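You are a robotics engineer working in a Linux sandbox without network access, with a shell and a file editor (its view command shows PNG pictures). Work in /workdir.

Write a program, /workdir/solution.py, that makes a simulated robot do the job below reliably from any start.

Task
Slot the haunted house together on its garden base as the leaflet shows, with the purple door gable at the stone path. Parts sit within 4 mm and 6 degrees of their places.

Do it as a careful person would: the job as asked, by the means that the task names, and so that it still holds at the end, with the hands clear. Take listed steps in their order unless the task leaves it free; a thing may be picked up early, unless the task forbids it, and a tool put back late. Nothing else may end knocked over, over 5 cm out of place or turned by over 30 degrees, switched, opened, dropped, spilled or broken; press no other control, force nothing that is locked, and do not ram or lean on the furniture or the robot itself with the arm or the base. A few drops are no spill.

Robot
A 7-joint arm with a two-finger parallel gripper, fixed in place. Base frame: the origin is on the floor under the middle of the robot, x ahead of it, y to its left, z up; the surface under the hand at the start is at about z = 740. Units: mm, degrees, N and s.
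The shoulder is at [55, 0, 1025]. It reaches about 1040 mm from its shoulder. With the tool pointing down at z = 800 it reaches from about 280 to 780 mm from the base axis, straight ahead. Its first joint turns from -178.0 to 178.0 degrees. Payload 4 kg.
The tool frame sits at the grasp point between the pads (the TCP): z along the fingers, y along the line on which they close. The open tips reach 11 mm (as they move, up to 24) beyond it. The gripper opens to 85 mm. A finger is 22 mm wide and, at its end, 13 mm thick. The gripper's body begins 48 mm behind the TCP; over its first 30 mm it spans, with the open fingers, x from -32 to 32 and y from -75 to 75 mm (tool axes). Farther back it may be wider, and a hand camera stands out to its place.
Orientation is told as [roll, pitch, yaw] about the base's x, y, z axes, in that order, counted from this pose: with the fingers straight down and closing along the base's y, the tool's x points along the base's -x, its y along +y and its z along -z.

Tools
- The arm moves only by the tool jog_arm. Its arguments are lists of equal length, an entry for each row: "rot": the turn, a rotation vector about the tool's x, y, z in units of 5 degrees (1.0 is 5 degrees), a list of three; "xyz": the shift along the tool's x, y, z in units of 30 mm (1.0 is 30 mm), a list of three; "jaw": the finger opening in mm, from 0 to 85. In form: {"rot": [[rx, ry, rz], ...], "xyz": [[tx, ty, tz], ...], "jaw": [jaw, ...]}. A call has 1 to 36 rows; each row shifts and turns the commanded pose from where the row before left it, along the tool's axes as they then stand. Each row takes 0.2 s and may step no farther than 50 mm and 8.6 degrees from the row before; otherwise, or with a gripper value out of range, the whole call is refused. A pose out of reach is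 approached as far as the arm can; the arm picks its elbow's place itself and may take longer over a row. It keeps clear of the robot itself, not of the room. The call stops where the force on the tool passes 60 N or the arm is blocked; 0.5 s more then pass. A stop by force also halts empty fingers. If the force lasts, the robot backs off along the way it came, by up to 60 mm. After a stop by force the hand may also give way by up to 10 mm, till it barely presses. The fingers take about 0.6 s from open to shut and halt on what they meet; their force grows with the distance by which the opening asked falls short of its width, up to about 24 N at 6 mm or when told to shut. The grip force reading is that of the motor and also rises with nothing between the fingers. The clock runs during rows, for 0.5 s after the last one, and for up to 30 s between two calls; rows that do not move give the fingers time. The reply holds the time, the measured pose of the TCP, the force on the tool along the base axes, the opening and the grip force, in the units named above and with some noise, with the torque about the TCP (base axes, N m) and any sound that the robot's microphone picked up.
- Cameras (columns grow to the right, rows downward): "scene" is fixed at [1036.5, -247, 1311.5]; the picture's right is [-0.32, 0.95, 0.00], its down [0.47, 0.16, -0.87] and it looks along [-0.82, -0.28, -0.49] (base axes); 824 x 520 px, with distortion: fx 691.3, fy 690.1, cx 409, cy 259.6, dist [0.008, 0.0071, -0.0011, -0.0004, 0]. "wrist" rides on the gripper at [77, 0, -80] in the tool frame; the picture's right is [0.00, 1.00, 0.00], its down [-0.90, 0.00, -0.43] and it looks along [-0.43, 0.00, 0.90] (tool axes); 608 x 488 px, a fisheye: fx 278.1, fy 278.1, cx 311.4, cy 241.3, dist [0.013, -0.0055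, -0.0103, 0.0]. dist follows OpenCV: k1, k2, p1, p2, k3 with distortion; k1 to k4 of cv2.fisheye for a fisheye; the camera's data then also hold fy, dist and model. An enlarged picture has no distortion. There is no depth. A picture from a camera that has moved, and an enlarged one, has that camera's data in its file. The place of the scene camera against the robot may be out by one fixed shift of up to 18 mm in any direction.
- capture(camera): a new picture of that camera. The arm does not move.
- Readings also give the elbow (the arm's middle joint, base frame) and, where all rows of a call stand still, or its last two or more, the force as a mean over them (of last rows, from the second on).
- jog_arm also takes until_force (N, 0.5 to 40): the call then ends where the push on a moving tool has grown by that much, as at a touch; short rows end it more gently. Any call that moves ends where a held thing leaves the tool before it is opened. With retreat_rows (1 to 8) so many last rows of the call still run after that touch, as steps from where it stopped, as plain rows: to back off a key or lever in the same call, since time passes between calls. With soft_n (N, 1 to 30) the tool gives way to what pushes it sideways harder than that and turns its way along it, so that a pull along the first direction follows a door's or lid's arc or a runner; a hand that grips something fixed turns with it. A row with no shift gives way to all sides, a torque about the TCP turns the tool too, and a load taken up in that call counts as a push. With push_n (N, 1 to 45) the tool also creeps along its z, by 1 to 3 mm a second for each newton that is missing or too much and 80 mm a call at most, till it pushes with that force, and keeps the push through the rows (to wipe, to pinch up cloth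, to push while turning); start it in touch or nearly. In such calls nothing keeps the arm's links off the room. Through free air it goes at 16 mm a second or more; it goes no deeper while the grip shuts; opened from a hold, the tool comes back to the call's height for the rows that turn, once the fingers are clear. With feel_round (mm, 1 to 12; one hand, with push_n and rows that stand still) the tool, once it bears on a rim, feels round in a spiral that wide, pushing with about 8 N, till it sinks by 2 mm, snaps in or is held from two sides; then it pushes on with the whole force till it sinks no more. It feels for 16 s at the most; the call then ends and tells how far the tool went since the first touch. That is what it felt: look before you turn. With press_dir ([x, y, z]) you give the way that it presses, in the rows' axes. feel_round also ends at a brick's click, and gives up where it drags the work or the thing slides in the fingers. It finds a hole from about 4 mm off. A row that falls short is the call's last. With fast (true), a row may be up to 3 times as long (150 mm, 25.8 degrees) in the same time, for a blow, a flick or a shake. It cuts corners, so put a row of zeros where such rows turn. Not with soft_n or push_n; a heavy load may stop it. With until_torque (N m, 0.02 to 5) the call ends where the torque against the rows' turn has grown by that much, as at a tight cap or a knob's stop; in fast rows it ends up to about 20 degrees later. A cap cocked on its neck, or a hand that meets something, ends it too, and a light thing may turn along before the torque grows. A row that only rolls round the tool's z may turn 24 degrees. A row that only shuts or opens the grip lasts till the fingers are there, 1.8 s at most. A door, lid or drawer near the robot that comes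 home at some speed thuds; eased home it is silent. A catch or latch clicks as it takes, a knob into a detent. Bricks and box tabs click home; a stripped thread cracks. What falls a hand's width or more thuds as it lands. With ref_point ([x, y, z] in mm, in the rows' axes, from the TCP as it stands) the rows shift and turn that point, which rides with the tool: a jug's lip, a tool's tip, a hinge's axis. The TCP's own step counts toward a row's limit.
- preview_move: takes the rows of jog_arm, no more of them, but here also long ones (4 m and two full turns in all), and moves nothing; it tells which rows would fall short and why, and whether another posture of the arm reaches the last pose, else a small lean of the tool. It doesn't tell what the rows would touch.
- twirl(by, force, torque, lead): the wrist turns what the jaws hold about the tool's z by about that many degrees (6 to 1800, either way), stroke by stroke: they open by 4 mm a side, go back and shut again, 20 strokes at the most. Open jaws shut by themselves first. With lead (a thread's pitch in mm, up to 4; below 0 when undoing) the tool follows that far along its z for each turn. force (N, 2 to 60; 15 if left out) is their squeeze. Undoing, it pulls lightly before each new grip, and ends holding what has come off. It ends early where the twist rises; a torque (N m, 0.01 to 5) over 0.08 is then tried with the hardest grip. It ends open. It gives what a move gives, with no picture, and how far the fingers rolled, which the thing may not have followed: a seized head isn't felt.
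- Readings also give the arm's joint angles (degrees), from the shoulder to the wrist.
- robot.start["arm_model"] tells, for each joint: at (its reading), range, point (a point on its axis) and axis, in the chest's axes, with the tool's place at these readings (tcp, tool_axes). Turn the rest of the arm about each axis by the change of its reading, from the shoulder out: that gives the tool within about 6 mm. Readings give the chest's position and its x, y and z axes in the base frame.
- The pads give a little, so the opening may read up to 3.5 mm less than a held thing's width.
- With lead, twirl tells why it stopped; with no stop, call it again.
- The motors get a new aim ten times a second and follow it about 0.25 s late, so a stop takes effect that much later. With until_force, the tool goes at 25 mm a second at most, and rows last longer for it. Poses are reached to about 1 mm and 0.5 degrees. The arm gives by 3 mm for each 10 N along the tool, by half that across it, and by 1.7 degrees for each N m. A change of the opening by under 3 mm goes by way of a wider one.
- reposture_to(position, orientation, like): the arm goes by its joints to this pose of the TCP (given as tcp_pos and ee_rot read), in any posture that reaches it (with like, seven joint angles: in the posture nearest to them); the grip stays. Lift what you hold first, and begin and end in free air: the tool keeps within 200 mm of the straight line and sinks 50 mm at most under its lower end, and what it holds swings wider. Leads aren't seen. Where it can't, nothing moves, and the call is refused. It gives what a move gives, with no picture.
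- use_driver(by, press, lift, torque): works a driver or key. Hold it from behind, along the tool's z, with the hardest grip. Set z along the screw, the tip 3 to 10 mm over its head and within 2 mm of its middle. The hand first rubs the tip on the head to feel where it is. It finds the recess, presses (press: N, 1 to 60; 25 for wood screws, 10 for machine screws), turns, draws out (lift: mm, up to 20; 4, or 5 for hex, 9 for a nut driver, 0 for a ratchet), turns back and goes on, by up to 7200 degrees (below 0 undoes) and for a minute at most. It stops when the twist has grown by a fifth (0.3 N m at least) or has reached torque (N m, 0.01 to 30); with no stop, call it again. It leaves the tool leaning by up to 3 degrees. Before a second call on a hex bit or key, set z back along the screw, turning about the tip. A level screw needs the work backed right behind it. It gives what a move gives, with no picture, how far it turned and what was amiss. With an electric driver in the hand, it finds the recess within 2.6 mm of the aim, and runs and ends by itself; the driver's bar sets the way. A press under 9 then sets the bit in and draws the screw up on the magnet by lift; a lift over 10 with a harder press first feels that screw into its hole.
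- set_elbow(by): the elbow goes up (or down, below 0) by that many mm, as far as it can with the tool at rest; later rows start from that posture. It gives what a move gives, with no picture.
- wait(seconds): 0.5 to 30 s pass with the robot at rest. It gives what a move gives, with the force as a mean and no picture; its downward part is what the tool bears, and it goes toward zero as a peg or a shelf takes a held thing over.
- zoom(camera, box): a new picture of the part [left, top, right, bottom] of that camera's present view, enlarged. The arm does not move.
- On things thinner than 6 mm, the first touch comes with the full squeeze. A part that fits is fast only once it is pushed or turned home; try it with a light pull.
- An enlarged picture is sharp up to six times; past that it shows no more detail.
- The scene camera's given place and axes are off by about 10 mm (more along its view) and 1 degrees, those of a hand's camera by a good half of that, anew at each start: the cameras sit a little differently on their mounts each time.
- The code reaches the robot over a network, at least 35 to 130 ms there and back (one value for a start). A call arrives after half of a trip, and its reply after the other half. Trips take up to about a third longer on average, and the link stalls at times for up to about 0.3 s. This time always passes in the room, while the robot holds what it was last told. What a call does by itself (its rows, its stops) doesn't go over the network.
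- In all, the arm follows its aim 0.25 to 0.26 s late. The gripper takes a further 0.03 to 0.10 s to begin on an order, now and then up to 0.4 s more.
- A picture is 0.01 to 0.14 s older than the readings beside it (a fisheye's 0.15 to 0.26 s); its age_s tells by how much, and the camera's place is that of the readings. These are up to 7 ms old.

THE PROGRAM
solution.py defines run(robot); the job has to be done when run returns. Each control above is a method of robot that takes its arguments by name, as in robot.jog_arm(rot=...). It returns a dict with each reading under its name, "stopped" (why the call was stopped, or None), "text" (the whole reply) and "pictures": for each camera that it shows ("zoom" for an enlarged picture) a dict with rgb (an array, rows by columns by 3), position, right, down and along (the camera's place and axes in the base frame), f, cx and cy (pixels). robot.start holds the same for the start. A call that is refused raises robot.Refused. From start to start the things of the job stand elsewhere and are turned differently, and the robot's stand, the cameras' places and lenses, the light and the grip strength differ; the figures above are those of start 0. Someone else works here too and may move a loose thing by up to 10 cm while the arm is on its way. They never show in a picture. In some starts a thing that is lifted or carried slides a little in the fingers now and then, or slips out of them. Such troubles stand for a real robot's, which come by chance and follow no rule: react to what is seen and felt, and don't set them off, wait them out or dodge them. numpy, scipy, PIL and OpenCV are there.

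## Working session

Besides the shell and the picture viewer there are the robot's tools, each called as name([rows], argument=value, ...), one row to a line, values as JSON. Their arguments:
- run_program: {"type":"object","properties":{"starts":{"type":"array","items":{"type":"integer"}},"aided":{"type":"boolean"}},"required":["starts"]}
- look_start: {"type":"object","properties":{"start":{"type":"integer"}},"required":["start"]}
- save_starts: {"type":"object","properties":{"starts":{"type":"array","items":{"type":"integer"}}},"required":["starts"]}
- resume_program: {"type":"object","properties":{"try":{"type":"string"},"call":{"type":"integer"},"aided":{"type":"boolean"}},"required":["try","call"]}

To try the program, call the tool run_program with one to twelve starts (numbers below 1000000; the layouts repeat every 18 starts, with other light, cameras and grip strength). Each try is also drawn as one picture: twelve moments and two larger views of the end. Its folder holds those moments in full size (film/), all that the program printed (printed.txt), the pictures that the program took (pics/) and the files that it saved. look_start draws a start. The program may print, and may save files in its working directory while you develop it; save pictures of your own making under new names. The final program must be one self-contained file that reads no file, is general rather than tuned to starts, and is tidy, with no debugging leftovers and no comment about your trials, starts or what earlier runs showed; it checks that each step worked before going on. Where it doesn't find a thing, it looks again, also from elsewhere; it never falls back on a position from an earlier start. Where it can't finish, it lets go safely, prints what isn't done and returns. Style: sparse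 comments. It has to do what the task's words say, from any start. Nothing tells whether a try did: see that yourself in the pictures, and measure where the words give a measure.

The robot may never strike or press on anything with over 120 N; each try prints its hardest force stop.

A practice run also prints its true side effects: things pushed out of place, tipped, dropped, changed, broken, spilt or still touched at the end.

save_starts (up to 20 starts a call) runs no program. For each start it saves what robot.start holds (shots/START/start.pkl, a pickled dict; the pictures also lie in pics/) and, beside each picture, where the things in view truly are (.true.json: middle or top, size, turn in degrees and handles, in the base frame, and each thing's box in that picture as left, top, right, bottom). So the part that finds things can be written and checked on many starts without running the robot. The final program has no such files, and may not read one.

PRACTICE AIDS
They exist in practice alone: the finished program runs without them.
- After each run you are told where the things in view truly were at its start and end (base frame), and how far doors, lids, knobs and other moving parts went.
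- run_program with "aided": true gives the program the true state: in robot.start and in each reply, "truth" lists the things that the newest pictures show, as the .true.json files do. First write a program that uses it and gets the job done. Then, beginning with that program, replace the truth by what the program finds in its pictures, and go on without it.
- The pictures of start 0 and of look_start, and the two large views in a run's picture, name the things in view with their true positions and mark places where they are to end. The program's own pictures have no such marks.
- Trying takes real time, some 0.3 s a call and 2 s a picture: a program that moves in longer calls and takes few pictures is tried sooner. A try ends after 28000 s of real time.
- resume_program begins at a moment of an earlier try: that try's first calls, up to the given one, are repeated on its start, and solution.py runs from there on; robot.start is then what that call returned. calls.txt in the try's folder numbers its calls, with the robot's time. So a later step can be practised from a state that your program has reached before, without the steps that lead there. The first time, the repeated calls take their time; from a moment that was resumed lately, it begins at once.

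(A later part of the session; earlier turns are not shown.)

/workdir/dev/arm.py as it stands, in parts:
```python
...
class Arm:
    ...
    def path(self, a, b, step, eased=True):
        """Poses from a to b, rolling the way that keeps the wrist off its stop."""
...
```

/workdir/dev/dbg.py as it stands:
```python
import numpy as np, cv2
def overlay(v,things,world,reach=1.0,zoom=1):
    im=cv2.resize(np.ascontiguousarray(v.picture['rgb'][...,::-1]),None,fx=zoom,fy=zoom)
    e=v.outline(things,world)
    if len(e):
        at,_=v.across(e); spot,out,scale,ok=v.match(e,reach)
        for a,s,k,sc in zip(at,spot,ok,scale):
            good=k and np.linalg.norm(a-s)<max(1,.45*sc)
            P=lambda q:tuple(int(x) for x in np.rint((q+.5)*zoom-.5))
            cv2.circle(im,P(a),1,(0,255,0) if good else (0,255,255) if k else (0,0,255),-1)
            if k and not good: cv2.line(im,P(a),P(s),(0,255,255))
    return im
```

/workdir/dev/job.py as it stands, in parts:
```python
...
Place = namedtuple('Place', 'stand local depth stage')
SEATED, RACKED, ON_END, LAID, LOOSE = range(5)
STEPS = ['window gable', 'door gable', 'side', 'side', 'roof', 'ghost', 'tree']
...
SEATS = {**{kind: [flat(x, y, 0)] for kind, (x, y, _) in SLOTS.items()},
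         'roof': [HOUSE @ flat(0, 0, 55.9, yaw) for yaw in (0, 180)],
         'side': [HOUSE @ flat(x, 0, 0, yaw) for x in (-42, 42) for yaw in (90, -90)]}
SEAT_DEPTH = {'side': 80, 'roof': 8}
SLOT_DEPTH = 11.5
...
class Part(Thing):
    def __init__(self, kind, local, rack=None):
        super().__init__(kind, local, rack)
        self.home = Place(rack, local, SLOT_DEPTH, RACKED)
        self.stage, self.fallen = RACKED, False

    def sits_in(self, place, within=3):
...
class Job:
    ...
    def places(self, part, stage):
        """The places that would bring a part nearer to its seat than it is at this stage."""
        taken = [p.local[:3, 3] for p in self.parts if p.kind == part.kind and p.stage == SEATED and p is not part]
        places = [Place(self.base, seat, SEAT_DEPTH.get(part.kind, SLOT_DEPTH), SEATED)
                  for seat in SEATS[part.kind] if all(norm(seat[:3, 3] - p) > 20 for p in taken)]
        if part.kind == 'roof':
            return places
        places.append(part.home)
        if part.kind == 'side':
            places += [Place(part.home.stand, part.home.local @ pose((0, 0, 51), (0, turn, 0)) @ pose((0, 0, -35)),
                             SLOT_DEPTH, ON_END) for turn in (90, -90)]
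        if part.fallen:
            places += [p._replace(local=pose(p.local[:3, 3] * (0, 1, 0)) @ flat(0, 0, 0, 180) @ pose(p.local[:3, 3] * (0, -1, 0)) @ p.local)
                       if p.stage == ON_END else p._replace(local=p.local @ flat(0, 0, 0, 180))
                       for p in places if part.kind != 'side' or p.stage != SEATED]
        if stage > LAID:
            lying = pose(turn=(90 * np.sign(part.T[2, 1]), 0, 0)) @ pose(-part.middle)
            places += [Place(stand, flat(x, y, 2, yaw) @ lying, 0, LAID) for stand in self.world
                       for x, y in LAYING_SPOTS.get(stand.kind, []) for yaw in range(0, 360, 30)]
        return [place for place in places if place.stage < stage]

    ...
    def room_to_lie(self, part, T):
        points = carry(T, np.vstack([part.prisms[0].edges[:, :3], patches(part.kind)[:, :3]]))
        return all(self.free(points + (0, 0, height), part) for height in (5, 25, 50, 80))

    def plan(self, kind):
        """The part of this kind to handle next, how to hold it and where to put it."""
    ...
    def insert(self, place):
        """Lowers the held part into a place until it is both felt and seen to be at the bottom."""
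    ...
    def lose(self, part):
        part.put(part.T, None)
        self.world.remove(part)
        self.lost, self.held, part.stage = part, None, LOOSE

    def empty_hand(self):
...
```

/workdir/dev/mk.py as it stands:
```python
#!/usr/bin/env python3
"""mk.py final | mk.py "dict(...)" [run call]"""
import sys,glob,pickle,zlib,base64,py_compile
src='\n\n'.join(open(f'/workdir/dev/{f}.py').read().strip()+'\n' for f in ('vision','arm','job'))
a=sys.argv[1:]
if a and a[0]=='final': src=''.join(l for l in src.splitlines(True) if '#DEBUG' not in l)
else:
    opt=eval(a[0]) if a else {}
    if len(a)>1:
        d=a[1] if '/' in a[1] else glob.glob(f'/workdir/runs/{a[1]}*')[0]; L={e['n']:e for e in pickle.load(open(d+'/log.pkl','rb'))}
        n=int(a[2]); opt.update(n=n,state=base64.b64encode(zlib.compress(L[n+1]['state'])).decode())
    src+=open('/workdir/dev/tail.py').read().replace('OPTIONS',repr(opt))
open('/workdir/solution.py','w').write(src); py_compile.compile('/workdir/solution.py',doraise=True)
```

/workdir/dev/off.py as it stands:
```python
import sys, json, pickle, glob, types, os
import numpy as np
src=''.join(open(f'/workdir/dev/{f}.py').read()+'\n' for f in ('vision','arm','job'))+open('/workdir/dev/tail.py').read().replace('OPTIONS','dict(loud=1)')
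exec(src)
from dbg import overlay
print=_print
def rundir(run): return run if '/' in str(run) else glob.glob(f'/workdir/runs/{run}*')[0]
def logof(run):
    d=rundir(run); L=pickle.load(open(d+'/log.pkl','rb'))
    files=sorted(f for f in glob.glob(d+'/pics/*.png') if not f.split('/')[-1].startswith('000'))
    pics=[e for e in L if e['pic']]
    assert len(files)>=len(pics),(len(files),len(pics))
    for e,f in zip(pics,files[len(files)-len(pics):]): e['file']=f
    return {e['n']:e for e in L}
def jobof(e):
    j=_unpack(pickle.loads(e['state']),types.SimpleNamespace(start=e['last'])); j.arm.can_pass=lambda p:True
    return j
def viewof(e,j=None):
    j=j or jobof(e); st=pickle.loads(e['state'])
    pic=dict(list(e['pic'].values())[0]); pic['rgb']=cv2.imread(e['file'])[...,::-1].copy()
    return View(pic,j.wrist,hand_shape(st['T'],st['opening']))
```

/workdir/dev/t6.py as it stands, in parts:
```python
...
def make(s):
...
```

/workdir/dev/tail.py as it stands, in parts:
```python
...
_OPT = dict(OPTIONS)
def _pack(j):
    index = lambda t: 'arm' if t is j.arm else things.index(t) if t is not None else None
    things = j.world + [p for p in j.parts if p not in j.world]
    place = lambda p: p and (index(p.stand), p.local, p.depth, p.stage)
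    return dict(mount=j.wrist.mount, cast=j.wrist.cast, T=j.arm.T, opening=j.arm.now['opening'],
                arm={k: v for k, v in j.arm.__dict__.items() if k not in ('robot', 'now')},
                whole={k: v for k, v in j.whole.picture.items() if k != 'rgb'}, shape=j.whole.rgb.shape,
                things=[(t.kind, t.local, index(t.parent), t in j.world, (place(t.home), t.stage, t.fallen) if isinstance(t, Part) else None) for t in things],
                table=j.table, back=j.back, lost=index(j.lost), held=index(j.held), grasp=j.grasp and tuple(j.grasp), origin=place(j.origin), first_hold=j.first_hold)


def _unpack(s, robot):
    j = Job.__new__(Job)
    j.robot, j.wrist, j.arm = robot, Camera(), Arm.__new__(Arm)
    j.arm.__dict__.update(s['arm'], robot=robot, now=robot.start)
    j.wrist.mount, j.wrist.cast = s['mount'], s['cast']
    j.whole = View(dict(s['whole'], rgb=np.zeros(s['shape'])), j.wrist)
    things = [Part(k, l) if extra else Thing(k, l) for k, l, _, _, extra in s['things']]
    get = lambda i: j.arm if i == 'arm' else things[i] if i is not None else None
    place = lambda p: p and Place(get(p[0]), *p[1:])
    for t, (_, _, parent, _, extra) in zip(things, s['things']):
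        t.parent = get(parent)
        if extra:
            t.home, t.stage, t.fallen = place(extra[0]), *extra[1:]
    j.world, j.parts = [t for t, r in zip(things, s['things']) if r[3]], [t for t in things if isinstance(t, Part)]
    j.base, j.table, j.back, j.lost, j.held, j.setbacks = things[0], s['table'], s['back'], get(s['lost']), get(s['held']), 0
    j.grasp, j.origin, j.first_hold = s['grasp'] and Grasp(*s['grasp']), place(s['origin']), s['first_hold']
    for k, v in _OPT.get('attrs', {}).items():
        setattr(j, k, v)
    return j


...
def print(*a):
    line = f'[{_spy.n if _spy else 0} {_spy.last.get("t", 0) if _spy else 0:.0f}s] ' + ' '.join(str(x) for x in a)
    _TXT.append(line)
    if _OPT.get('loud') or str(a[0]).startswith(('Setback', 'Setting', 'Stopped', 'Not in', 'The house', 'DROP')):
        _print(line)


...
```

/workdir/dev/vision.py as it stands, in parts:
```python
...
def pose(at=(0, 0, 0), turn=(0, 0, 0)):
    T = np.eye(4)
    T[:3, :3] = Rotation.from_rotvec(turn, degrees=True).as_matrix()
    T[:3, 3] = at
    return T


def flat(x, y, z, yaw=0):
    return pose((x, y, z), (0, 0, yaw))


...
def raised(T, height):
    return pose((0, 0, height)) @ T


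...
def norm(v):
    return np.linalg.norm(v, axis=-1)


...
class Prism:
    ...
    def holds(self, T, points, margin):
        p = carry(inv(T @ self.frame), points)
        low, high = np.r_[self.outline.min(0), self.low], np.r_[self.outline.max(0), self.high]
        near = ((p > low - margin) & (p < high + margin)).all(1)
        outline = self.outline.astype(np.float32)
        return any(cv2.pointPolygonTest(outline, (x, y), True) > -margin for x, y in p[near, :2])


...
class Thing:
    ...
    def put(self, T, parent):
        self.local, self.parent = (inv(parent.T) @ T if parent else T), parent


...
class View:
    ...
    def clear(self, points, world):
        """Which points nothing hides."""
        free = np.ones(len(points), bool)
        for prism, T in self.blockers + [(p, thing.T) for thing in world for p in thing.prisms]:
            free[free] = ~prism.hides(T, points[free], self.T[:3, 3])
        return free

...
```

```bash
cd /workdir && python3 - <<'E'
s=open('dev/job.py').read()
a=s.index("        places = [Place(self.base, seat, SEAT_DEPTH"); b=s.index("        if stage > LAID:")
s=s[:a]+'''        flips = [flat(0, 0, 0, yaw) for yaw in ((0, 180) if part.fallen else (0,))]
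        places = [Place(self.base, seat @ flip, SEAT_DEPTH.get(part.kind, SLOT_DEPTH), SEATED)
                  for seat in SEATS[part.kind] for flip in flips if all(norm(seat[:3, 3] - p) > 20 for p in taken)]
        if part.kind == 'roof':
            return places
        places += [Place(part.rack, part.slot @ flip, SLOT_DEPTH, RACKED) for flip in flips]
        if part.kind == 'side':
            places += [Place(part.rack, part.slot @ flip @ pose((0, 0, 51), (0, turn, 0)) @ pose((0, 0, -35)), SLOT_DEPTH, ON_END)
                       for flip in flips for turn in (90, -90)]
'''+s[b:]
s=s.replace("""        self.home = Place(rack, local, SLOT_DEPTH, RACKED)
        self.stage, self.fallen = RACKED, False
""","""        self.rack, self.slot, self.stage, self.fallen = rack, local, RACKED, False
""")
s=s.replace("""        self.lost, self.held, part.stage = part, None, LOOSE
""","""        self.lost, self.held, part.stage = part, None, LOOSE
""")
open('dev/job.py','w').write(s)
s=open('dev/tail.py').read()
s=s.replace("(place(t.home), t.stage, t.fallen)","(index(t.rack), t.slot, t.stage, t.fallen)").replace("t.home, t.stage, t.fallen = place(extra[0]), *extra[1:]","t.rack, t.slot, t.stage, t.fallen = get(extra[0]), *extra[1:]")
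open('dev/tail.py','w').write(s)
E
cat > dev/t13.py <<'E'
import sys,time; sys.path.insert(0,'/workdir/dev')
from t6 import *
import off
rng=np.random.default_rng(int(sys.argv[1])); off._OPT['loud']=0
lines=[]
off.print=lambda *a:lines.append(' '.join(map(str,a)))
for trial in range(int(sys.argv[2])):
    job=None
    while not job: s=rng.integers(18); job=make(s)
    k=rng.choice([0,1,2,3,5,6])
    for kind in STEPS[:k]:
        part,g,place=job.plan(kind); part.parent,part.local,part.stage=place.stand,place.local,place.stage
    part,g,place=job.plan(STEPS[k]); ends=[part.T[:2,3],(place.stand.T@place.local)[:2,3]]
    for _ in range(200):
        t=np.clip(rng.uniform(-.5,1.5),0,1); xy=ends[0]*(1-t)+ends[1]*t+rng.normal(0,35,2)
        on=[x for x in job.world if x.kind in('base','rack') and x.prisms[0].holds(x.T,np.array([[*xy,750.]]),-5)]
        T=flat(*xy,758 if on else 742,rng.uniform(0,360))@pose(turn=(90,0,0))@pose(-part.middle)
        part.parent,part.local=None,T
        if job.room_to_lie(part,raised(T,0)): break
    else: continue
    part.stage,part.fallen=LOOSE,True; lines.clear(); t=time.time(); seq=[]
    try:
        while part.stage:
            part,g,place=job.plan(part.kind); part.put(place.stand.T@place.local,place.stand if place.stage<LAID else None); part.stage=place.stage
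    except Trouble as e: lines.append('FAIL '+str(e))
    print(s,part.kind,'on',on[0].kind if on else 'table',round(norm(xy)),f'{time.time()-t:.0f}s |',' | '.join(l.split('cost ')[-1].replace('stage ','').replace('edges ','').split(' twist')[0] for l in lines),flush=True)
E
(python3 dev/t13.py 1 25 > /tmp/a.txt & python3 dev/t13.py 2 25 > /tmp/b.txt; wait); cat /tmp/a.txt /tmp/b.txt | sed 's/ stretch/ s/g; s/True/E/g; s/False/F/g' | cut -c1-260
```

```text
8 side on base 609 3s | 158 4>3 on rack E 70 tilt 35 35 cam 0.6 s 505 515 | 141 3>2 on rack E 70 tilt 55 35 cam 0.8 s 444 651 | 95 2>1 on rack F 4 tilt 46 44 cam -0.7 s 550 479 | 325 1>0 on base F 4 tilt 0 0 cam 0.0 s 467 731
9 ghost on rack 693 3s | 51 4>0 on base E 30 tilt 45 45 cam -0.7 s 519 335
15 tree on base 751 0s | FAIL there is no room for the hand at the tree
0 side on rack 530 2s | 143 4>2 on rack E 70 tilt 55 35 cam 0.8 s 396 677 | 96 2>1 on rack F 4 tilt 46 44 cam 0.7 s 617 592 | 5 1>0 on base F 4 tilt 0 0 cam 0.0 s 498 572 | 5 1>0 on base F 4 tilt 0 0 cam 0.0 s 672 572
10 window gable on base 706 2s | 53 4>0 on base E 79.4 tilt 45 45 cam 0.7 s 547 631
2 side on rack 642 4s | 122 4>3 on rack E 70 tilt 0 0 cam -0.0 s 602 677 | 187 3>2 on rack E 70 tilt 60 30 cam 0.9 s 401 727 | 110 2>1 on rack F 4 tilt 46 44 cam -0.7 s 426 452 | 5 1>0 on base F 4 tilt 0 0 cam 0.0 s 521 587 | 2 1>0 on base F 4 tilt 0 0 cam 0.0
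3 ghost on rack 695 3s | 85 4>0 on base E 30 tilt 45 45 cam 0.7 s 406 368
10 side on rack 732 5s | 123 4>3 on rack E 70 tilt 0 0 cam 0.0 s 702 685 | 131 3>2 on rack E 70 tilt 45 45 cam 0.7 s 450 578 | 116 2>1 on rack F 4 tilt 46 44 cam -0.7 s 446 474 | 8 1>0 on base F 4 tilt 0 0 cam 0.0 s 482 617 | 5 1>0 on base F 4 tilt 0 0 cam 0.0
7 door gable on base 617 4s | 122 4>3 on base E 40 tilt 0 0 cam -0.0 s 659 690 | 116 3>1 on rack E 79.4 tilt 30 60 cam 0.5 s 490 547 | 13 1>0 on base F 4 tilt 8 8 cam 0.1 s 692 577
6 tree on rack 669 3s | 91 4>1 on rack E 13.3 tilt 45 45 cam -0.7 s 576 394 | 9 1>0 on base F 4 tilt 0 0 cam 0.0 s 639 687
17 door gable on base 673 5s | 125 4>3 on base E 40 tilt 0 0 cam 0.0 s 599 614 | 79 3>0 on base E 79.4 tilt 30 60 cam -0.5 s 709 409
8 side on rack 711 6s | 122 4>3 on rack E 70 tilt 0 0 cam 0.0 s 677 705 | 132 3>2 on rack E 70 tilt 45 45 cam 0.7 s 474 535 | 95 2>1 on rack F 4 tilt 46 44 cam -0.7 s 527 545 | 6 1>0 on base F 4 tilt 0 0 cam 0.0 s 467 685 | 4 1>0 on base F 4 tilt 0 0 cam 0.0 s
16 door gable on base 691 5s | 125 4>3 on base E 40 tilt 0 0 cam 0.0 s 607 661 | 104 3>0 on base E 79.4 tilt 30 60 cam -0.5 s 726 409
2 side on rack 653 5s | 124 4>3 on rack E 70 tilt 0 0 cam 0.0 s 614 677 | 131 3>2 on rack E 70 tilt 45 45 cam 0.7 s 443 538 | 110 2>1 on rack F 4 tilt 46 44 cam -0.7 s 426 452 | 5 1>0 on base F 4 tilt 0 0 cam 0.0 s 521 587 | 2 1>0 on base F 4 tilt 0 0 cam 0.0 
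10 window gable on base 672 7s | 125 4>3 on base E 79.4 tilt 0 0 cam 0.0 s 678 628 | 75 3>0 on base E 79.4 tilt 30 60 cam -0.5 s 697 636
12 ghost on rack 673 3s | 122 4>3 on rack E 30 tilt 0 0 cam 0.0 s 656 586 | 143 3>0 on base E 30 tilt 30 60 cam -0.5 s 728 297
13 door gable on base 670 1s | 65 4>0 on base E 79.4 tilt 35 55 cam -0.6 s 704 393
11 window gable on base 644 2s | 52 4>0 on base E 79.4 tilt 45 45 cam -0.7 s 531 498
2 window gable on base 586 2s | 50 4>0 on base E 79.4 tilt 45 45 cam -0.7 s 638 329
14 window gable on rack 622 1s | 123 4>3 on base E 40 tilt 0 0 cam -0.0 s 656 674 | 50 3>0 on base E 79.4 tilt 45 45 cam 0.7 s 369 668
17 window gable on base 618 5s | 125 4>3 on base E 79.4 tilt 0 0 cam 0.0 s 633 642 | 129 3>0 on base E 79.4 tilt 30 60 cam 0.5 s 709 473
16 side on rack 537 5s | 150 4>3 on base E 70 tilt 30 30 cam 0.5 s 362 487 | 158 3>2 on rack E 70 tilt 60 30 cam 0.9 s 381 710 | 95 2>1 on rack F 4 tilt 46 44 cam -0.7 s 591 576 | 247 1>0 on base F 4 tilt 0 0 cam 0.0 s 545 724 | 248 1>0 on base F 4 tilt 0 0 ca
9 side on rack 690 0s | FAIL there is no room for the hand at the side
1 window gable on rack 640 2s | 121 4>3 on base E 40 tilt 0 0 cam -0.0 s 695 681 | 121 3>1 on rack E 79.4 tilt 45 45 cam 0.7 s 376 425 | 5 1>0 on base F 4 tilt 0 0 cam 0.0 s 637 640
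5 ghost on rack 737 8s | 126 4>3 on rack E 30 tilt 0 0 cam 0.0 s 691 675 | 141 3>1 on rack E 30 tilt 30 60 cam 0.5 s 719 565 | 6 1>0 on base F 4 tilt 0 0 cam 0.0 s 657 589
15 door gable on base 667 2s | 72 4>0 on base E 79.4 tilt 30 60 cam -0.5 s 700 393
3 side on rack 453 5s | 125 4>3 on rack E 70 tilt 0 0 cam -0.0 s 432 701 | 199 3>2 on rack E 70 tilt 30 60 cam -0.5 s 542 149 | 94 2>1 on rack F 4 tilt 46 44 cam 0.7 s 400 490 | 32 1>0 on base F 4 tilt 0 0 cam 0.0 s 397 703
12 tree on rack 524 2s | 89 4>1 on rack E 13.3 tilt 45 45 cam -0.7 s 645 273 | 9 1>0 on base F 4 tilt 0 0 cam 0.0 s 515 631
3 side on rack 724 45s | 752 4>3 on rack E 70 tilt 30 30 cam 0.5 s 585 774 | 135 3>2 on rack E 70 tilt 45 45 cam 0.7 s 672 548 | 96 2>1 on rack F 4 tilt 46 44 cam 0.7 s 524 543 | 5 1>0 on base F 4 tilt 0 0 cam 0.0 s 397 664 | 3 1>0 on base F 4 tilt 0 0 cam 0.0
15 ghost on table 679 3s | 120 4>3 on base E 30 tilt 0 0 cam -0.0 s 624 622 | 130 3>1 on rack E 30 tilt 45 45 cam 0.7 s 399 429 | 8 1>0 on base F 4 tilt 0 0 cam 0.0 s 651 641
15 side on rack 731 15s | 660 4>3 on rack E 70 tilt 0 0 cam 0.0 s 697 768 | 176 3>2 on rack E 70 tilt 45 45 cam 0.7 s 543 498 | 96 2>1 on rack F 4 tilt 46 44 cam 0.7 s 679 679 | 249 1>0 on base F 4 tilt 0 0 cam 0.0 s 722 722
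14 side on rack 481 3s | 131 4>2 on rack E 70 tilt 45 45 cam -0.7 s 436 241 | 95 2>1 on rack F 4 tilt 46 44 cam 0.7 s 502 547 | 300 1>0 on base F 4 tilt 0 0 cam 0.0 s 481 729
10 ghost on base 731 0s | FAIL there is no room for the hand at the ghost
2 ghost on rack 658 6s | 122 4>3 on rack E 30 tilt 0 0 cam 0.0 s 638 595 | 158 3>1 on rack E 30 tilt 30 60 cam -0.5 s 727 537 | 5 1>0 on base F 4 tilt 0 0 cam 0.0 s 592 680
10 window gable on base 694 4s | 125 4>3 on base E 40 tilt 0 0 cam -0.0 s 672 684 | 51 3>0 on base E 79.4 tilt 45 45 cam 0.7 s 380 631
3 side on rack 713 12s | 128 4>3 on rack E 70 tilt 0 0 cam 0.0 s 672 682 | 135 3>2 on rack E 70 tilt 45 45 cam 0.7 s 652 548 | 96 2>1 on rack F 4 tilt 46 44 cam 0.7 s 524 543 | 5 1>0 on base F 4 tilt 0 0 cam 0.0 s 397 664 | 3 1>0 on base F 4 tilt 0 0 cam 0.0 s
6 ghost on base 648 1s | 124 4>3 on rack E 30 tilt 0 0 cam -0.0 s 607 635 | 112 3>1 on rack E 30 tilt 45 45 cam 0.7 s 374 401 | 8 1>0 on base F 4 tilt 0 0 cam 0.0 s 599 607
8 door gable on base 680 1s | 60 4>0 on base E 79.4 tilt 45 45 cam 0.7 s 432 498
14 ghost on base 626 1s | 122 4>1 on rack E 30 tilt 30 60 cam -0.5 s 710 557 | 11 1>0 on base F 4 tilt 8 8 cam 0.1 s 617 583
10 window gable on base 698 1s | 89 4>0 on base E 79.4 tilt 30 60 cam 0.5 s 712 636
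3 side on rack 698 29s | 751 4>3 on rack E 70 tilt 30 30 cam 0.5 s 517 774 | 135 3>2 on rack E 70 tilt 45 45 cam 0.7 s 672 548 | 96 2>1 on rack F 4 tilt 46 44 cam 0.7 s 524 543 | 5 1>0 on base F 4 tilt 0 0 cam 0.0 s 397 664 | 3 1>0 on base F 4 tilt 0 0 cam 0.0
14 tree on rack 618 1s | 97 4>1 on rack E 13.3 tilt 40 50 cam -0.6 s 676 291 | 13 1>0 on base F 4 tilt 8 8 cam 0.1 s 552 552
2 window gable on base 630 3s | 123 4>3 on base E 79.4 tilt 0 0 cam 0.0 s 638 589 | 145 3>0 on base E 79.4 tilt 30 60 cam -0.5 s 729 286
4 side on rack 676 4s | 123 4>3 on rack E 70 tilt 0 0 cam -0.0 s 642 698 | 157 3>2 on rack E 70 tilt 45 45 cam 0.7 s 463 446 | 96 2>1 on rack F 4 tilt 46 44 cam 0.7 s 572 576 | 5 1>0 on base F 4 tilt 0 0 cam 0.0 s 573 655 | 3 1>0 on base F 4 tilt 0 0 cam 0.0 s
15 door gable on rack 816 0s | FAIL there is no room for the hand at the door gable
5 door gable on rack 738 0s | FAIL there is no room for the hand at the door gable
2 window gable on base 588 2s | 52 4>0 on base E 79.4 tilt 45 45 cam -0.7 s 499 329
12 ghost on base 570 2s | 81 4>0 on base E 30 tilt 45 45 cam -0.7 s 340 331
4 tree on base 659 6s | 125 4>3 on rack E 13.3 tilt 0 0 cam -0.0 s 658 703 | 127 3>1 on rack E 13.3 tilt 45 45 cam -0.7 s 493 398 | 9 1>0 on base F 4 tilt 0 0 cam 0.0 s 649 663
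3 window gable on base 697 1s | 75 4>0 on base E 79.4 tilt 30 60 cam -0.5 s 598 473
```

```bash
cd /workdir; ls; ls dev; wc -l dev/vision.py dev/arm.py dev/job.py dev/tail.py dev/mk.py; cat dev/vision.py
```

```text
__pycache__
dev
pics
runs
shots
solution.py
start0
arm.py
dbg.py
exp_drag.py
fit1.py
fit2.py
fit3.py
head.py
hs.npy
job.py
lib.py
m.png
m2.png
mk.py
mont.py
off.py
off_v2.py
r_bare_tree.png
r_door_gable.png
r_ghost.png
r_house_side.png
r_window_gable.png
reach.py
show.py
slip.py
survey.py
sv0.png
sv1.png
t1.py
t10.py
t11.py
t12.py
t13.py
t2.py
t3.py
t4.py
t5.py
t6.py
t7.py
t8.py
t9.py
tail.py
task.py
task_v1.py
task_v2.py
v1.py
v2.py
vision.py
vision_v2.py
wv0.png
wv1.png
x.npy
  471 dev/vision.py
  181 dev/arm.py
  597 dev/job.py
  157 dev/tail.py
   13 dev/mk.py
 1419 total
"""Slots the haunted house together on its garden base."""
from collections import namedtuple

import cv2
import numpy as np
from scipy.ndimage import map_coordinates
from scipy.spatial.transform import Rotation


# ---------------------------------------------------------------- poses

def pose(at=(0, 0, 0), turn=(0, 0, 0)):
    T = np.eye(4)
    T[:3, :3] = Rotation.from_rotvec(turn, degrees=True).as_matrix()
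    T[:3, 3] = at
    return T


def flat(x, y, z, yaw=0):
    return pose((x, y, z), (0, 0, yaw))


def carry(T, points):
    return np.asarray(points, float) @ T[:3, :3].T + T[:3, 3]


def inv(T):
    return np.linalg.inv(T)


def turn_of(T):
    return Rotation.from_matrix(T[:3, :3]).as_rotvec(degrees=True)


def vector_of(T):
    return np.r_[T[:3, 3], turn_of(T)]


def bearing(v):
    return np.degrees(np.arctan2(v[1], v[0]))


def raised(T, height):
    return pose((0, 0, height)) @ T


def wrap(angle):
    return (angle + 180) % 360 - 180


def norm(v):
    return np.linalg.norm(v, axis=-1)


# ---------------------------------------------------------------- the kit

def tint(rgb):
    """Log colour as two chroma values and a brightness."""
    r, g, b = np.moveaxis(np.log(np.asarray(rgb, np.float32) + 10), -1, 0)
    return np.stack([r - g, b - g, (r + g + b) / 3], -1)


PALETTE = dict(green=(85, 125, 70), orange=(150, 66, 20), purple=(80, 46, 88), grey=(95, 80, 76),
               white=(150, 135, 115), bark=(55, 33, 20), rim=(82, 58, 44), slate=(55, 49, 56),
               cap=(72, 66, 70), brick=(115, 45, 30), wood=(190, 135, 88), pumpkin=(225, 100, 45), stone=(200, 188, 170))
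COLOUR = {name: i for i, name in enumerate(PALETTE)}
TINTS = tint(list(PALETTE.values()))
SPREAD = np.array([0.13, 0.18, 0.45], np.float32)
UPRIGHT = pose(turn=(90, 0, 0))


def mirrored(half):
    return np.array(half + [(-x, y) for x, y in half[::-1] if x], float)


def rounded(a, b, r):
    return np.array([((a - r) * sx + r * np.cos(t), (b - r) * sy + r * np.sin(t))
                     for k, (sx, sy) in enumerate([(1, 1), (-1, 1), (-1, -1), (1, -1)])
                     for t in np.radians(90 * k + np.arange(4) * 30)])


def oblong(x0, x1, y0, y1):
    return np.array([(x0, y0), (x1, y0), (x1, y1), (x0, y1)], float)


def within(outline, points):
    a, b = outline, np.roll(outline, -1, 0)
    x, y = points[:, :1], points[:, 1:2]
    rise = np.where(b[:, 1] == a[:, 1], 1e-9, b[:, 1] - a[:, 1])
    cut = ((a[:, 1] > y) != (b[:, 1] > y)) & (x < a[:, 0] + (y - a[:, 1]) * (b[:, 0] - a[:, 0]) / rise)
    return cut.sum(1) % 2 == 1


class Prism:
    """An anticlockwise outline drawn out from low to high along the z of its frame."""

    def __init__(self, outline, low, high, face=None, rim=None, frame=np.eye(4), holes=(), step=3.0):
        self.outline, self.low, self.high, self.frame = outline, low, high, frame
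        rows, up = [], np.array([0, 0, 1.0])
        for loop in [outline] + [hole[::-1] for hole in holes]:
            sides = np.roll(loop, -1, 0) - loop
            headings = np.array([bearing(side) for side in sides])
            bends = abs(wrap(headings - np.roll(headings, 1)))
            for a, b, *ends in zip(loop, loop + sides, bends, np.roll(bends, -1)):
                length = norm(b - a)
                along = np.r_[(b - a) / length, 0]
                out = np.cross(along, up)
                n = int(round(length / step)) if length > 2 else 0
                for k in range(n):
                    for z, sign in ((low, -1), (high, 1)):
                        p = np.r_[a + (b - a) * (k + 0.5) / n, z]
                        if face:
                            rows.append([*p, *along, *-out, *up * sign, COLOUR[face], 8])
                        if rim:
                            rows.append([*p, *along, *-up * sign, *out, COLOUR[rim], high - low])
                n = max(3, int((high - low) / step)) if rim else 0
                for k in range(n):
                    for end, sign, bend in zip((a, b), (1, -1), ends):
                        p = np.r_[end, low + (high - low) * (k + 1) / (n + 1)]
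                        if bend > 32:
                            rows.append([*p, *up, *along * sign, *out, COLOUR[rim], length])
        # A row: point, tangent, way into its surface, that surface's normal, colour and breadth.
        self.edges = placed(frame, np.array(rows, float).reshape(-1, 14))

    def hides(self, T, points, eye):
        back = inv(T @ self.frame)
        p = carry(back, points)
        ray = carry(back, eye) - p
        rise = np.where(abs(ray[:, 2]) < 1e-6, 1e-6, ray[:, 2])
        t = np.sort(np.c_[self.low - p[:, 2], self.high - p[:, 2]] / rise[:, None], 1).clip(0, 1)
        some = np.flatnonzero(t[:, 1] > t[:, 0])
        start = p[some, :2] + t[some, :1] * ray[some, :2]
        span = ((t[some, 1:] - t[some, :1]) * ray[some, :2])[:, None]
        side = np.roll(self.outline, -1, 0) - self.outline
        gap = self.outline - start[:, None]
        det = span[..., 0] * side[:, 1] - span[..., 1] * side[:, 0] + 1e-12
        u = (gap[..., 0] * side[:, 1] - gap[..., 1] * side[:, 0]) / det
        v = (gap[..., 0] * span[..., 1] - gap[..., 1] * span[..., 0]) / det
        hidden = np.zeros(len(p), bool)
        hidden[some] = ((u > 0) & (u < 1) & (v > 0) & (v < 1)).any(1) | within(self.outline, start)
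        return hidden

    def holds(self, T, points, margin):
        p = carry(inv(T @ self.frame), points)
        low, high = np.r_[self.outline.min(0), self.low], np.r_[self.outline.max(0), self.high]
        near = ((p > low - margin) & (p < high + margin)).all(1)
        outline = self.outline.astype(np.float32)
        return any(cv2.pointPolygonTest(outline, (x, y), True) > -margin for x, y in p[near, :2])


def placed(T, edges):
    moved = edges.copy()
    moved[:, :12] = (edges[:, :12].reshape(-1, 4, 3) @ T[:3, :3].T).reshape(-1, 12)
    moved[:, :3] += T[:3, 3]
    return moved


def plate(half, colour):
    return [Prism(mirrored(half), -2, 2, colour, 'rim', UPRIGHT, step=2.5)]


def tab(w):
    return [(w - 2.2, -11.5), (w, -9.3), (w, 0)]


GABLE = tab(20) + [(55, 0), (55, 62), (46.8, 70.9), (44.3, 66.6), (44.3, 35.2), (39.7, 35.2), (39.7, 75.3),
                   (37.6, 81), (0, 122)]
SIDE = [(33.1, 0), (35.6, 6), (35.6, 35.5), (40.4, 35.5), (40.4, 6), (42.9, 0), (51, 0), (51, 70)]
GHOST = tab(11) + [(17, 0), (15.7, 21.4), (22, 27.7), (23, 32.8), (20, 33.8), (15.2, 31.4), (14.3, 43.6),
                   (12.8, 47.8), (10.1, 51.4), (5.4, 54.4), (0, 55.4)]
GHOST_FACE = [(-5.5, 41), (5.5, 41), (0, 31)]
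TREE = tab(11) + [(13.8, 0), (13.7, 2), (6.9, 13.9), (6.5, 36.3), (19.9, 47.7), (25.8, 64.1), (23.7, 65.5),
                  (16.9, 51.8), (6.4, 44.7), (6.2, 60.2), (17.9, 77), (16.7, 81), (6.1, 68.8), (6, 75.8), (0, 92)]
ROOF = [(0, 66.1), (60.6, 0), (62.8, 2.1), (0, 70.5), (-62.8, 2.1), (-60.6, 0)]
SLOTS = {'window gable': (-28, 56, 20), 'door gable': (-28, -20, 20), 'ghost': (60, -48, 11), 'tree': (68, 30, 11)}
THICK = 16.0

SHAPES = {
    'base': [Prism(rounded(100, 75, 10), -THICK, 0, 'green',
                   holes=[oblong(x - w - 1.5, x + w + 1.5, y - 3.4, y + 3.4) for x, y, w in SLOTS.values()])],
    'rack': [Prism(rounded(61, 95, 6), -THICK, 0, 'wood', step=4)],
    'window gable': plate(GABLE, 'grey'),
    'door gable': plate(GABLE, 'purple'),
    'side': plate(SIDE, 'orange'),
    'ghost': plate(GHOST, 'white'),
    'tree': plate(TREE, 'bark'),
    'roof': [Prism(np.array(ROOF), -52, 52, None, 'slate', UPRIGHT),
             Prism(oblong(-9, 9, -9, 9), 61, 94.8, None, 'brick'),
             Prism(oblong(-10, 10, -10, 10), 94.8, 97.3, 'cap')],
}


class Thing:
    """A body whose pose is kept relative to whatever it stands in."""

    def __init__(self, kind, local, parent=None):
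        self.kind, self.local, self.parent = kind, local, parent
        self.prisms = SHAPES[kind]
        self.corners = np.vstack([carry(p.frame, np.c_[p.outline, np.full(len(p.outline), z)])
                                  for p in self.prisms for z in (p.low, p.high)])
        self.middle = (self.corners.min(0) + self.corners.max(0)) / 2

    @property
    def T(self):
        return self.parent.T @ self.local if self.parent else self.local

    @property
    def hinge(self):
        """A level frame in the middle of the thing."""
        return pose(carry(self.T, self.middle))

    def put(self, T, parent):
        self.local, self.parent = (inv(parent.T) @ T if parent else T), parent


def tip_of(opening):
    return 25 - 13 * (opening / 85) ** 2


def hand_shape(tool, opening):
    """The fingers and the palm as blocks that hide things."""
    gap, tip = opening / 2, tip_of(opening)
    blocks = [Prism(oblong(-34, 34, -75, 75), -120, -46)]
    for near, far, x, z in ((0.2, 9, 12.5, tip), (5, 19, 15, tip - 3), (4, 42, 21, tip - 24)):
        blocks += [Prism(oblong(-x, x, gap + near, gap + far), -50, z),
                   Prism(oblong(-x, x, -gap - far, -gap - near), -50, z)]
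    return [(block, tool) for block in blocks]


def hand_points(opening):
    """Points that fill the fingers, knuckles, palm, camera and wrist, in the tool's frame."""
    gap, tip, span = opening / 2, tip_of(opening), min(opening / 2 + 46, 75)
    boxes = [((-11, 11), (gap, gap + 12), (-20, tip)), ((-11, 11), (-gap - 12, -gap), (-20, tip)),
             ((-20, 20), (-span, span), (-60, -20)), ((-32, 32), (-40, 40), (-80, -48)),
             ((35, 95), (-45, 45), (-95, -70)), ((-45, 45), (-30, 30), (-250, -100))]
    return np.vstack([np.stack(np.meshgrid(*(np.linspace(a, b, 2 + int((b - a) / 9)) for a, b in box)), -1).reshape(-1, 3)
                      for box in boxes])


# ---------------------------------------------------------------- seeing

class Camera:
    def __init__(self):
        self.mount = np.eye(4)
        self.cast = np.zeros(3, np.float32)


class View:
    def __init__(self, picture, camera, blockers=()):
        self.picture, self.camera, self.blockers = picture, camera, list(blockers)
        self.rgb = picture['rgb'].astype(np.float32)
        self.size = np.array(self.rgb.shape[1::-1])
        self.given = np.eye(4)
        axes = np.stack([picture['right'], picture['down'], picture['along']], 1)
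        self.given[:3, :3] = Rotation.from_matrix(axes).as_matrix()
        self.given[:3, 3] = picture['position']

    @property
    def T(self):
        return self.given @ self.camera.mount

    def project(self, points, T=None):
        pic = self.picture
        q = carry(inv(self.T if T is None else T), points)
        xy = q[..., :2] / np.maximum(q[..., 2:], 1e-3)
        r2 = (xy ** 2).sum(-1, keepdims=True) + 1e-12
        if pic.get('model') == 'fisheye':
            a = np.arctan(np.sqrt(r2))
            xy = xy * a * (1 + sum(k * a ** (2 * i + 2) for i, k in enumerate(pic['dist']))) / np.sqrt(r2)
            xy = np.where(a > 1.1, 99, xy)
        elif 'dist' in pic:
            k1, k2 = pic['dist'][:2]
            xy = xy * (1 + k1 * np.minimum(r2, 1) + k2 * np.minimum(r2, 1) ** 2)
        return xy * (pic['f'], pic.get('fy', pic['f'])) + (pic['cx'], pic['cy'])

    def shows(self, uv, border=1):
        return ((uv > border) & (uv < self.size - 1 - border)).all(-1)

    def sample(self, uv, blur=0):
        rgb = cv2.GaussianBlur(self.rgb, (0, 0), blur) if blur else self.rgb
        return np.stack([map_coordinates(rgb[..., c], [uv[..., 1], uv[..., 0]], order=1, mode='nearest')
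                         for c in range(3)], -1)

    def unlike(self, rgb, colour):
        return (((tint(rgb) - self.camera.cast - TINTS[colour]) / SPREAD) ** 2).sum(-1)

    def clear(self, points, world):
        """Which points nothing hides."""
        free = np.ones(len(points), bool)
        for prism, T in self.blockers + [(p, thing.T) for thing in world for p in thing.prisms]:
            free[free] = ~prism.hides(T, points[free], self.T[:3, 3])
        return free

    def outline(self, things, world):
        """The edge samples of these things that ought to show."""
        e = np.vstack([placed(thing.T, prism.edges) for thing in things for prism in thing.prisms])
        sight = self.T[:3, 3] - e[:, :3]
        e = e[((sight * e[:, 9:12]).sum(1) > 0.03 * norm(sight)) & self.shows(self.project(e[:, :3]), 6)]
        at, across = self.across(e)
        breadth = -((self.project(e[:, :3] + e[:, 6:9] * e[:, 13:]) - at) * across).sum(1)
        e = e[breadth > 4]
        return e[self.clear(e[:, :3] + 0.05 * e[:, 9:12] + 0.3 * e[:, 6:9], world)]

    def across(self, edges):
        """Where edge samples fall in the picture, and the way out of their surfaces."""
        at = self.project(edges[:, :3])
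        along = self.project(edges[:, :3] + 0.5 * edges[:, 3:6]) - at
        out = np.c_[along[:, 1], -along[:, 0]] / (norm(along)[:, None] + 1e-9)
        inward = self.project(edges[:, :3] + 0.5 * edges[:, 6:9]) - at
        return at, out * -np.sign((out * inward).sum(1))[:, None]

    def profile(self, edges, at, out, span, step):
        """Along each sample's normal: the offsets (pixels) of steps out of its colour, and their worth."""
        n = int(span / step) + 5
        s = np.arange(-n, n + 1) * step
        rgb = self.sample(at[:, None] + s[None, :, None] * out[:, None], max(0.7, 0.6 * step))
        slope = norm(rgb[:, 2:] - rgb[:, :-2])
        level = norm(rgb[:, 2:] + rgb[:, :-2]) / 2 + 25
        unlike = self.unlike(rgb, edges[:, 12].astype(int)[:, None])
        inner, outer = unlike[:, :-6], unlike[:, 6:]
        a, b, c = slope[:, 1:-3], slope[:, 2:-2], slope[:, 3:-1]
        contrast = b / level[:, 2:-2]
        worth = contrast / (contrast + 0.15) * np.exp(-inner / 8) * np.where(outer > inner + 1, 1, 0.5)
        worth *= (b >= a) & (b > c) & (contrast > 0.04)
        return s[3:-3] + step * np.clip((a - c) / np.minimum(2 * (a - 2 * b + c), -1e-6), -0.5, 0.5), worth

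    def scale(self, edges):
        return self.picture['f'] / norm(edges[:, :3] - self.T[:3, 3])

    def match(self, edges, reach):
        """For each sample, where within reach (mm) its surface's colour ends."""
        (at, out), scale = self.across(edges), self.scale(edges)
        span = np.maximum(reach * scale, 1.5)[:, None]
        s, worth = self.profile(edges, at, out, span.max(), max(0.75, np.median(span) / 14))
        worth *= np.exp(-0.4 * (s / span) ** 2) * (abs(s) <= span + 0.4)
        best = np.arange(len(edges)), worth.argmax(1)
        return at + s[best][:, None] * out, out, scale, worth[best] > 0.1


def family(thing, world):
    return [t for t in world if thing in (t, t.parent)]


def vote(views, thing, world, spread):
    """Shifts and turns a thing over the table, by up to spread, to where its edges have most support."""
    hinge, nudges = thing.hinge, np.diag([spread, spread, 0.6 * spread])
    line = np.linspace(-1, 1, 21)
    grid = np.stack(np.meshgrid(line, line, line), -1).reshape(-1, 3)
    support = -0.01 * norm(grid)
    for view in views:
        edges = view.outline(family(thing, world), world)
        if len(edges) < 12:
            continue
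        at, out = view.across(edges)
        points = carry(inv(hinge), edges[:, :3])
        rates = np.array([((view.project(carry(hinge @ flat(x, y, 0, yaw), points)) - at) * out).sum(1) * 20
                          for x, y, yaw in nudges / 20])
        step = max(0.75, 0.3 * np.median(view.scale(edges)))
        _, worth = view.profile(edges, at, out, min(abs(rates).sum(0).max(), 150), step)
        width = np.maximum(0.04 * norm(rates.T) / step, 1)[:, None]
        worth = np.max([np.roll(worth, k, 1) * np.exp(-0.5 * (k / width) ** 2) for k in range(-6, 7)], 0)
        for row, rate in zip(worth, rates.T):
            support += np.interp(grid @ rate / step, np.arange(len(row)) - len(row) // 2, row, 0, 0)
    x, y, yaw = grid[support.argmax()] @ nudges
    thing.put(hinge @ flat(x, y, 0, yaw) @ inv(hinge) @ thing.T, thing.parent)


def fit(views, thing, world, slack, reaches, hinge=None, with_mount=False):
    """Fits a thing's pose, and its parts with it, to the edges in these views.

    slack is how far it may be off along and about the axes of hinge. Returns the
    share of the edges that were found where the fit puts them.
    """
    group, hinge = family(thing, world), thing.hinge if hinge is None else hinge
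    camera, first, first_mount = views[0].camera, inv(hinge) @ thing.T, views[0].camera.mount
    slack = np.r_[slack, [8, 8, 8, 1.5, 1.5, 1.5] if with_mount else np.zeros(6)]
    free = np.flatnonzero(slack)
    x, share = np.zeros(12), 0.0
    for reach in reaches:
        sights, total = [], 0.1
        for view in views:
            edges = view.outline(group, world)
            if len(edges):
                spot, out, scale, ok = view.match(edges, reach)
                # Edges that run one way in a picture count about as much as those that run the other way.
                upright = abs(out[:, 0]) > abs(out[:, 1])
                weight = 1 / (np.where(upright, upright.sum(), (~upright).sum()) + 12)
                total += weight.sum()
                sights.append((view, carry(inv(thing.T), edges[ok, :3]), spot[ok], out[ok], scale[ok], weight[ok]))
        if sum(len(s[1]) for s in sights) < 12:
            return 0.0
        scale = np.concatenate([s[4] for s in sights])

        def misses(x):
            T, mount = hinge @ pose(x[:3], x[3:6]) @ first, first_mount @ pose(x[6:9], x[9:])
            return np.concatenate([((v.project(carry(T, p), v.given @ mount if with_mount else None) - spot)
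                                    * out).sum(1) for v, p, spot, out, *_ in sights])

        for soft in (0.6, 0.3, 0.2, 0.15):
            miss = misses(x)
            J = np.stack([(misses(x + 0.01 * np.eye(12)[k]) - miss) / 0.01 for k in free], 1)
            width = np.maximum(soft * reach * scale, 0.5)
            w = 1 / (1 + (miss / width) ** 2) ** 2
            H = J.T @ (J * w[:, None]) + np.diag(slack[free] ** -2.0)
            x[free] -= np.linalg.solve(H, J.T @ (w * miss) + x[free] / slack[free] ** 2)
        thing.put(hinge @ pose(x[:3], x[3:6]) @ first, thing.parent)
        camera.mount = first_mount @ pose(x[6:9], x[9:])
        share = np.concatenate([s[5] for s in sights])[abs(misses(x)) < np.maximum(0.45 * scale, 1.0)].sum() / total
    return share


def patches(kind):
    """Rows of point and colour by which a thing is known from afar; colour -1 - c means anything but c."""
    def grid(outline, step):
        low, high = outline.min(0), outline.max(0)
        xs, ys = (np.linspace(a + 4, b - 4, int((b - a) / step) + 1) for a, b in zip(low, high))
        points = np.array([(x, y) for x in xs for y in ys])
        return points[within(outline, points)]

    def ring(a, b, z, colour):
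        return [(*p, z, -1 - COLOUR[colour]) for t in np.linspace(-0.9, 0.9, 6)
                for p in ((a, t * b), (-a, t * b), (t * a, b), (t * a, -b))]

    if kind == 'base':
        rows = [(x, y, 0, COLOUR['green']) for x, y in grid(oblong(-97, 97, -72, 72), 24) if x > -10 or y > -15]
        rows += [(x, y, 0, COLOUR['pumpkin']) for x in (-80, -72, -64) for y in (-46, -53)]
        rows += [(x, y, 0, COLOUR['stone']) for x in (-32, -24) for y in (-28, -48, -68)]
        rows += ring(109, 84, 0, 'green')
    elif kind == 'rack':
        rows = [(x, y, 0, COLOUR['wood']) for x, y in grid(oblong(-59, 59, -93, 93), 26)] + ring(71, 105, 0, 'wood')
    elif kind == 'roof':
        rows = [(x, y, 70.7 - 1.09 * abs(x), COLOUR['slate']) for x, y in grid(oblong(-61, 61, -50, 50), 17)]
        rows += [(0, 0, z, COLOUR['brick']) for z in (76, 82)]
        rows += [(x, y, max(2, 70.7 - 1.09 * abs(x)), c) for x, y, _, c in ring(71, 60, 0, 'slate')]
    else:
        outline, edges = SHAPES[kind][0].outline, SHAPES[kind][0].edges
        colour, step = edges[0, 12], np.sqrt(cv2.contourArea(outline.astype(np.float32)) / 26)
        rows = [(x, 0, z, colour) for x, z in grid(outline, step)]
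        halo = (edges[:, :3] - 6 * edges[:, 6:9])[(edges[:, 12] == colour) & (edges[:, 1] > 0)]
        halo = halo[~within(outline, halo[:, ::2])]
        rows += [(x, 0, z, -1 - colour) for x, _, z in halo[::len(halo) // 20]]
        rows += [(x, 0, z, COLOUR['cap']) for x, z in GHOST_FACE * 3 if kind == 'ghost']
    return np.array(rows, float)


def search(views, rows, centre, z, radius, cell=4.0, yaws=range(0, 360, 6)):
    """The level pose near centre at which these patches best match the pictures, and its score."""
    pad, n = int(150 / cell), int(radius / cell)
    line = np.arange(-n - pad, n + pad + 1) * cell
    ground = np.stack(np.meshgrid(line + centre[0], line + centre[1], indexing='ij'), -1)
    keys = [(int(c), 8 * round(h / 8)) for h, c in rows[:, 2:]]
    spots, likeness, maps = {}, {}, {}
    for colour, h in set(keys):
        plain = max(colour, -1 - colour)
        if h not in spots:
            points = np.dstack([ground, np.full(ground.shape[:2], z + h)])
            spots[h] = [v.project(points).astype(np.float32) for v in views]
        if plain not in likeness:
            likeness[plain] = [cv2.GaussianBlur(np.exp(-v.unlike(v.rgb, plain) / 4), (0, 0), 1.2) for v in views]
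        total = sum(cv2.remap(like, uv, None, cv2.INTER_LINEAR) for like, uv in zip(likeness[plain], spots[h]))
        seen = sum(v.shows(uv) for v, uv in zip(views, spots[h]))
        maps[colour, h] = (total / np.maximum(seen, 1) * (1 if colour >= 0 else -1)).astype(np.float32)
    best = (-np.inf, None)
    for yaw in yaws:
        score = np.zeros((2 * n + 1, 2 * n + 1), np.float32)
        for key, (i, j, _) in zip(keys, np.rint(carry(flat(0, 0, 0, yaw), rows[:, :3]) / cell).astype(int) + pad):
            score += maps[key][i:i + 2 * n + 1, j:j + 2 * n + 1]
        i, j = np.unravel_index(score.argmax(), score.shape)
        if score[i, j] > best[0]:
            best = (score[i, j], flat(*ground[i + pad, j + pad], z, yaw))
    return best[1], best[0] / (rows[:, 3] >= 0).sum()
```

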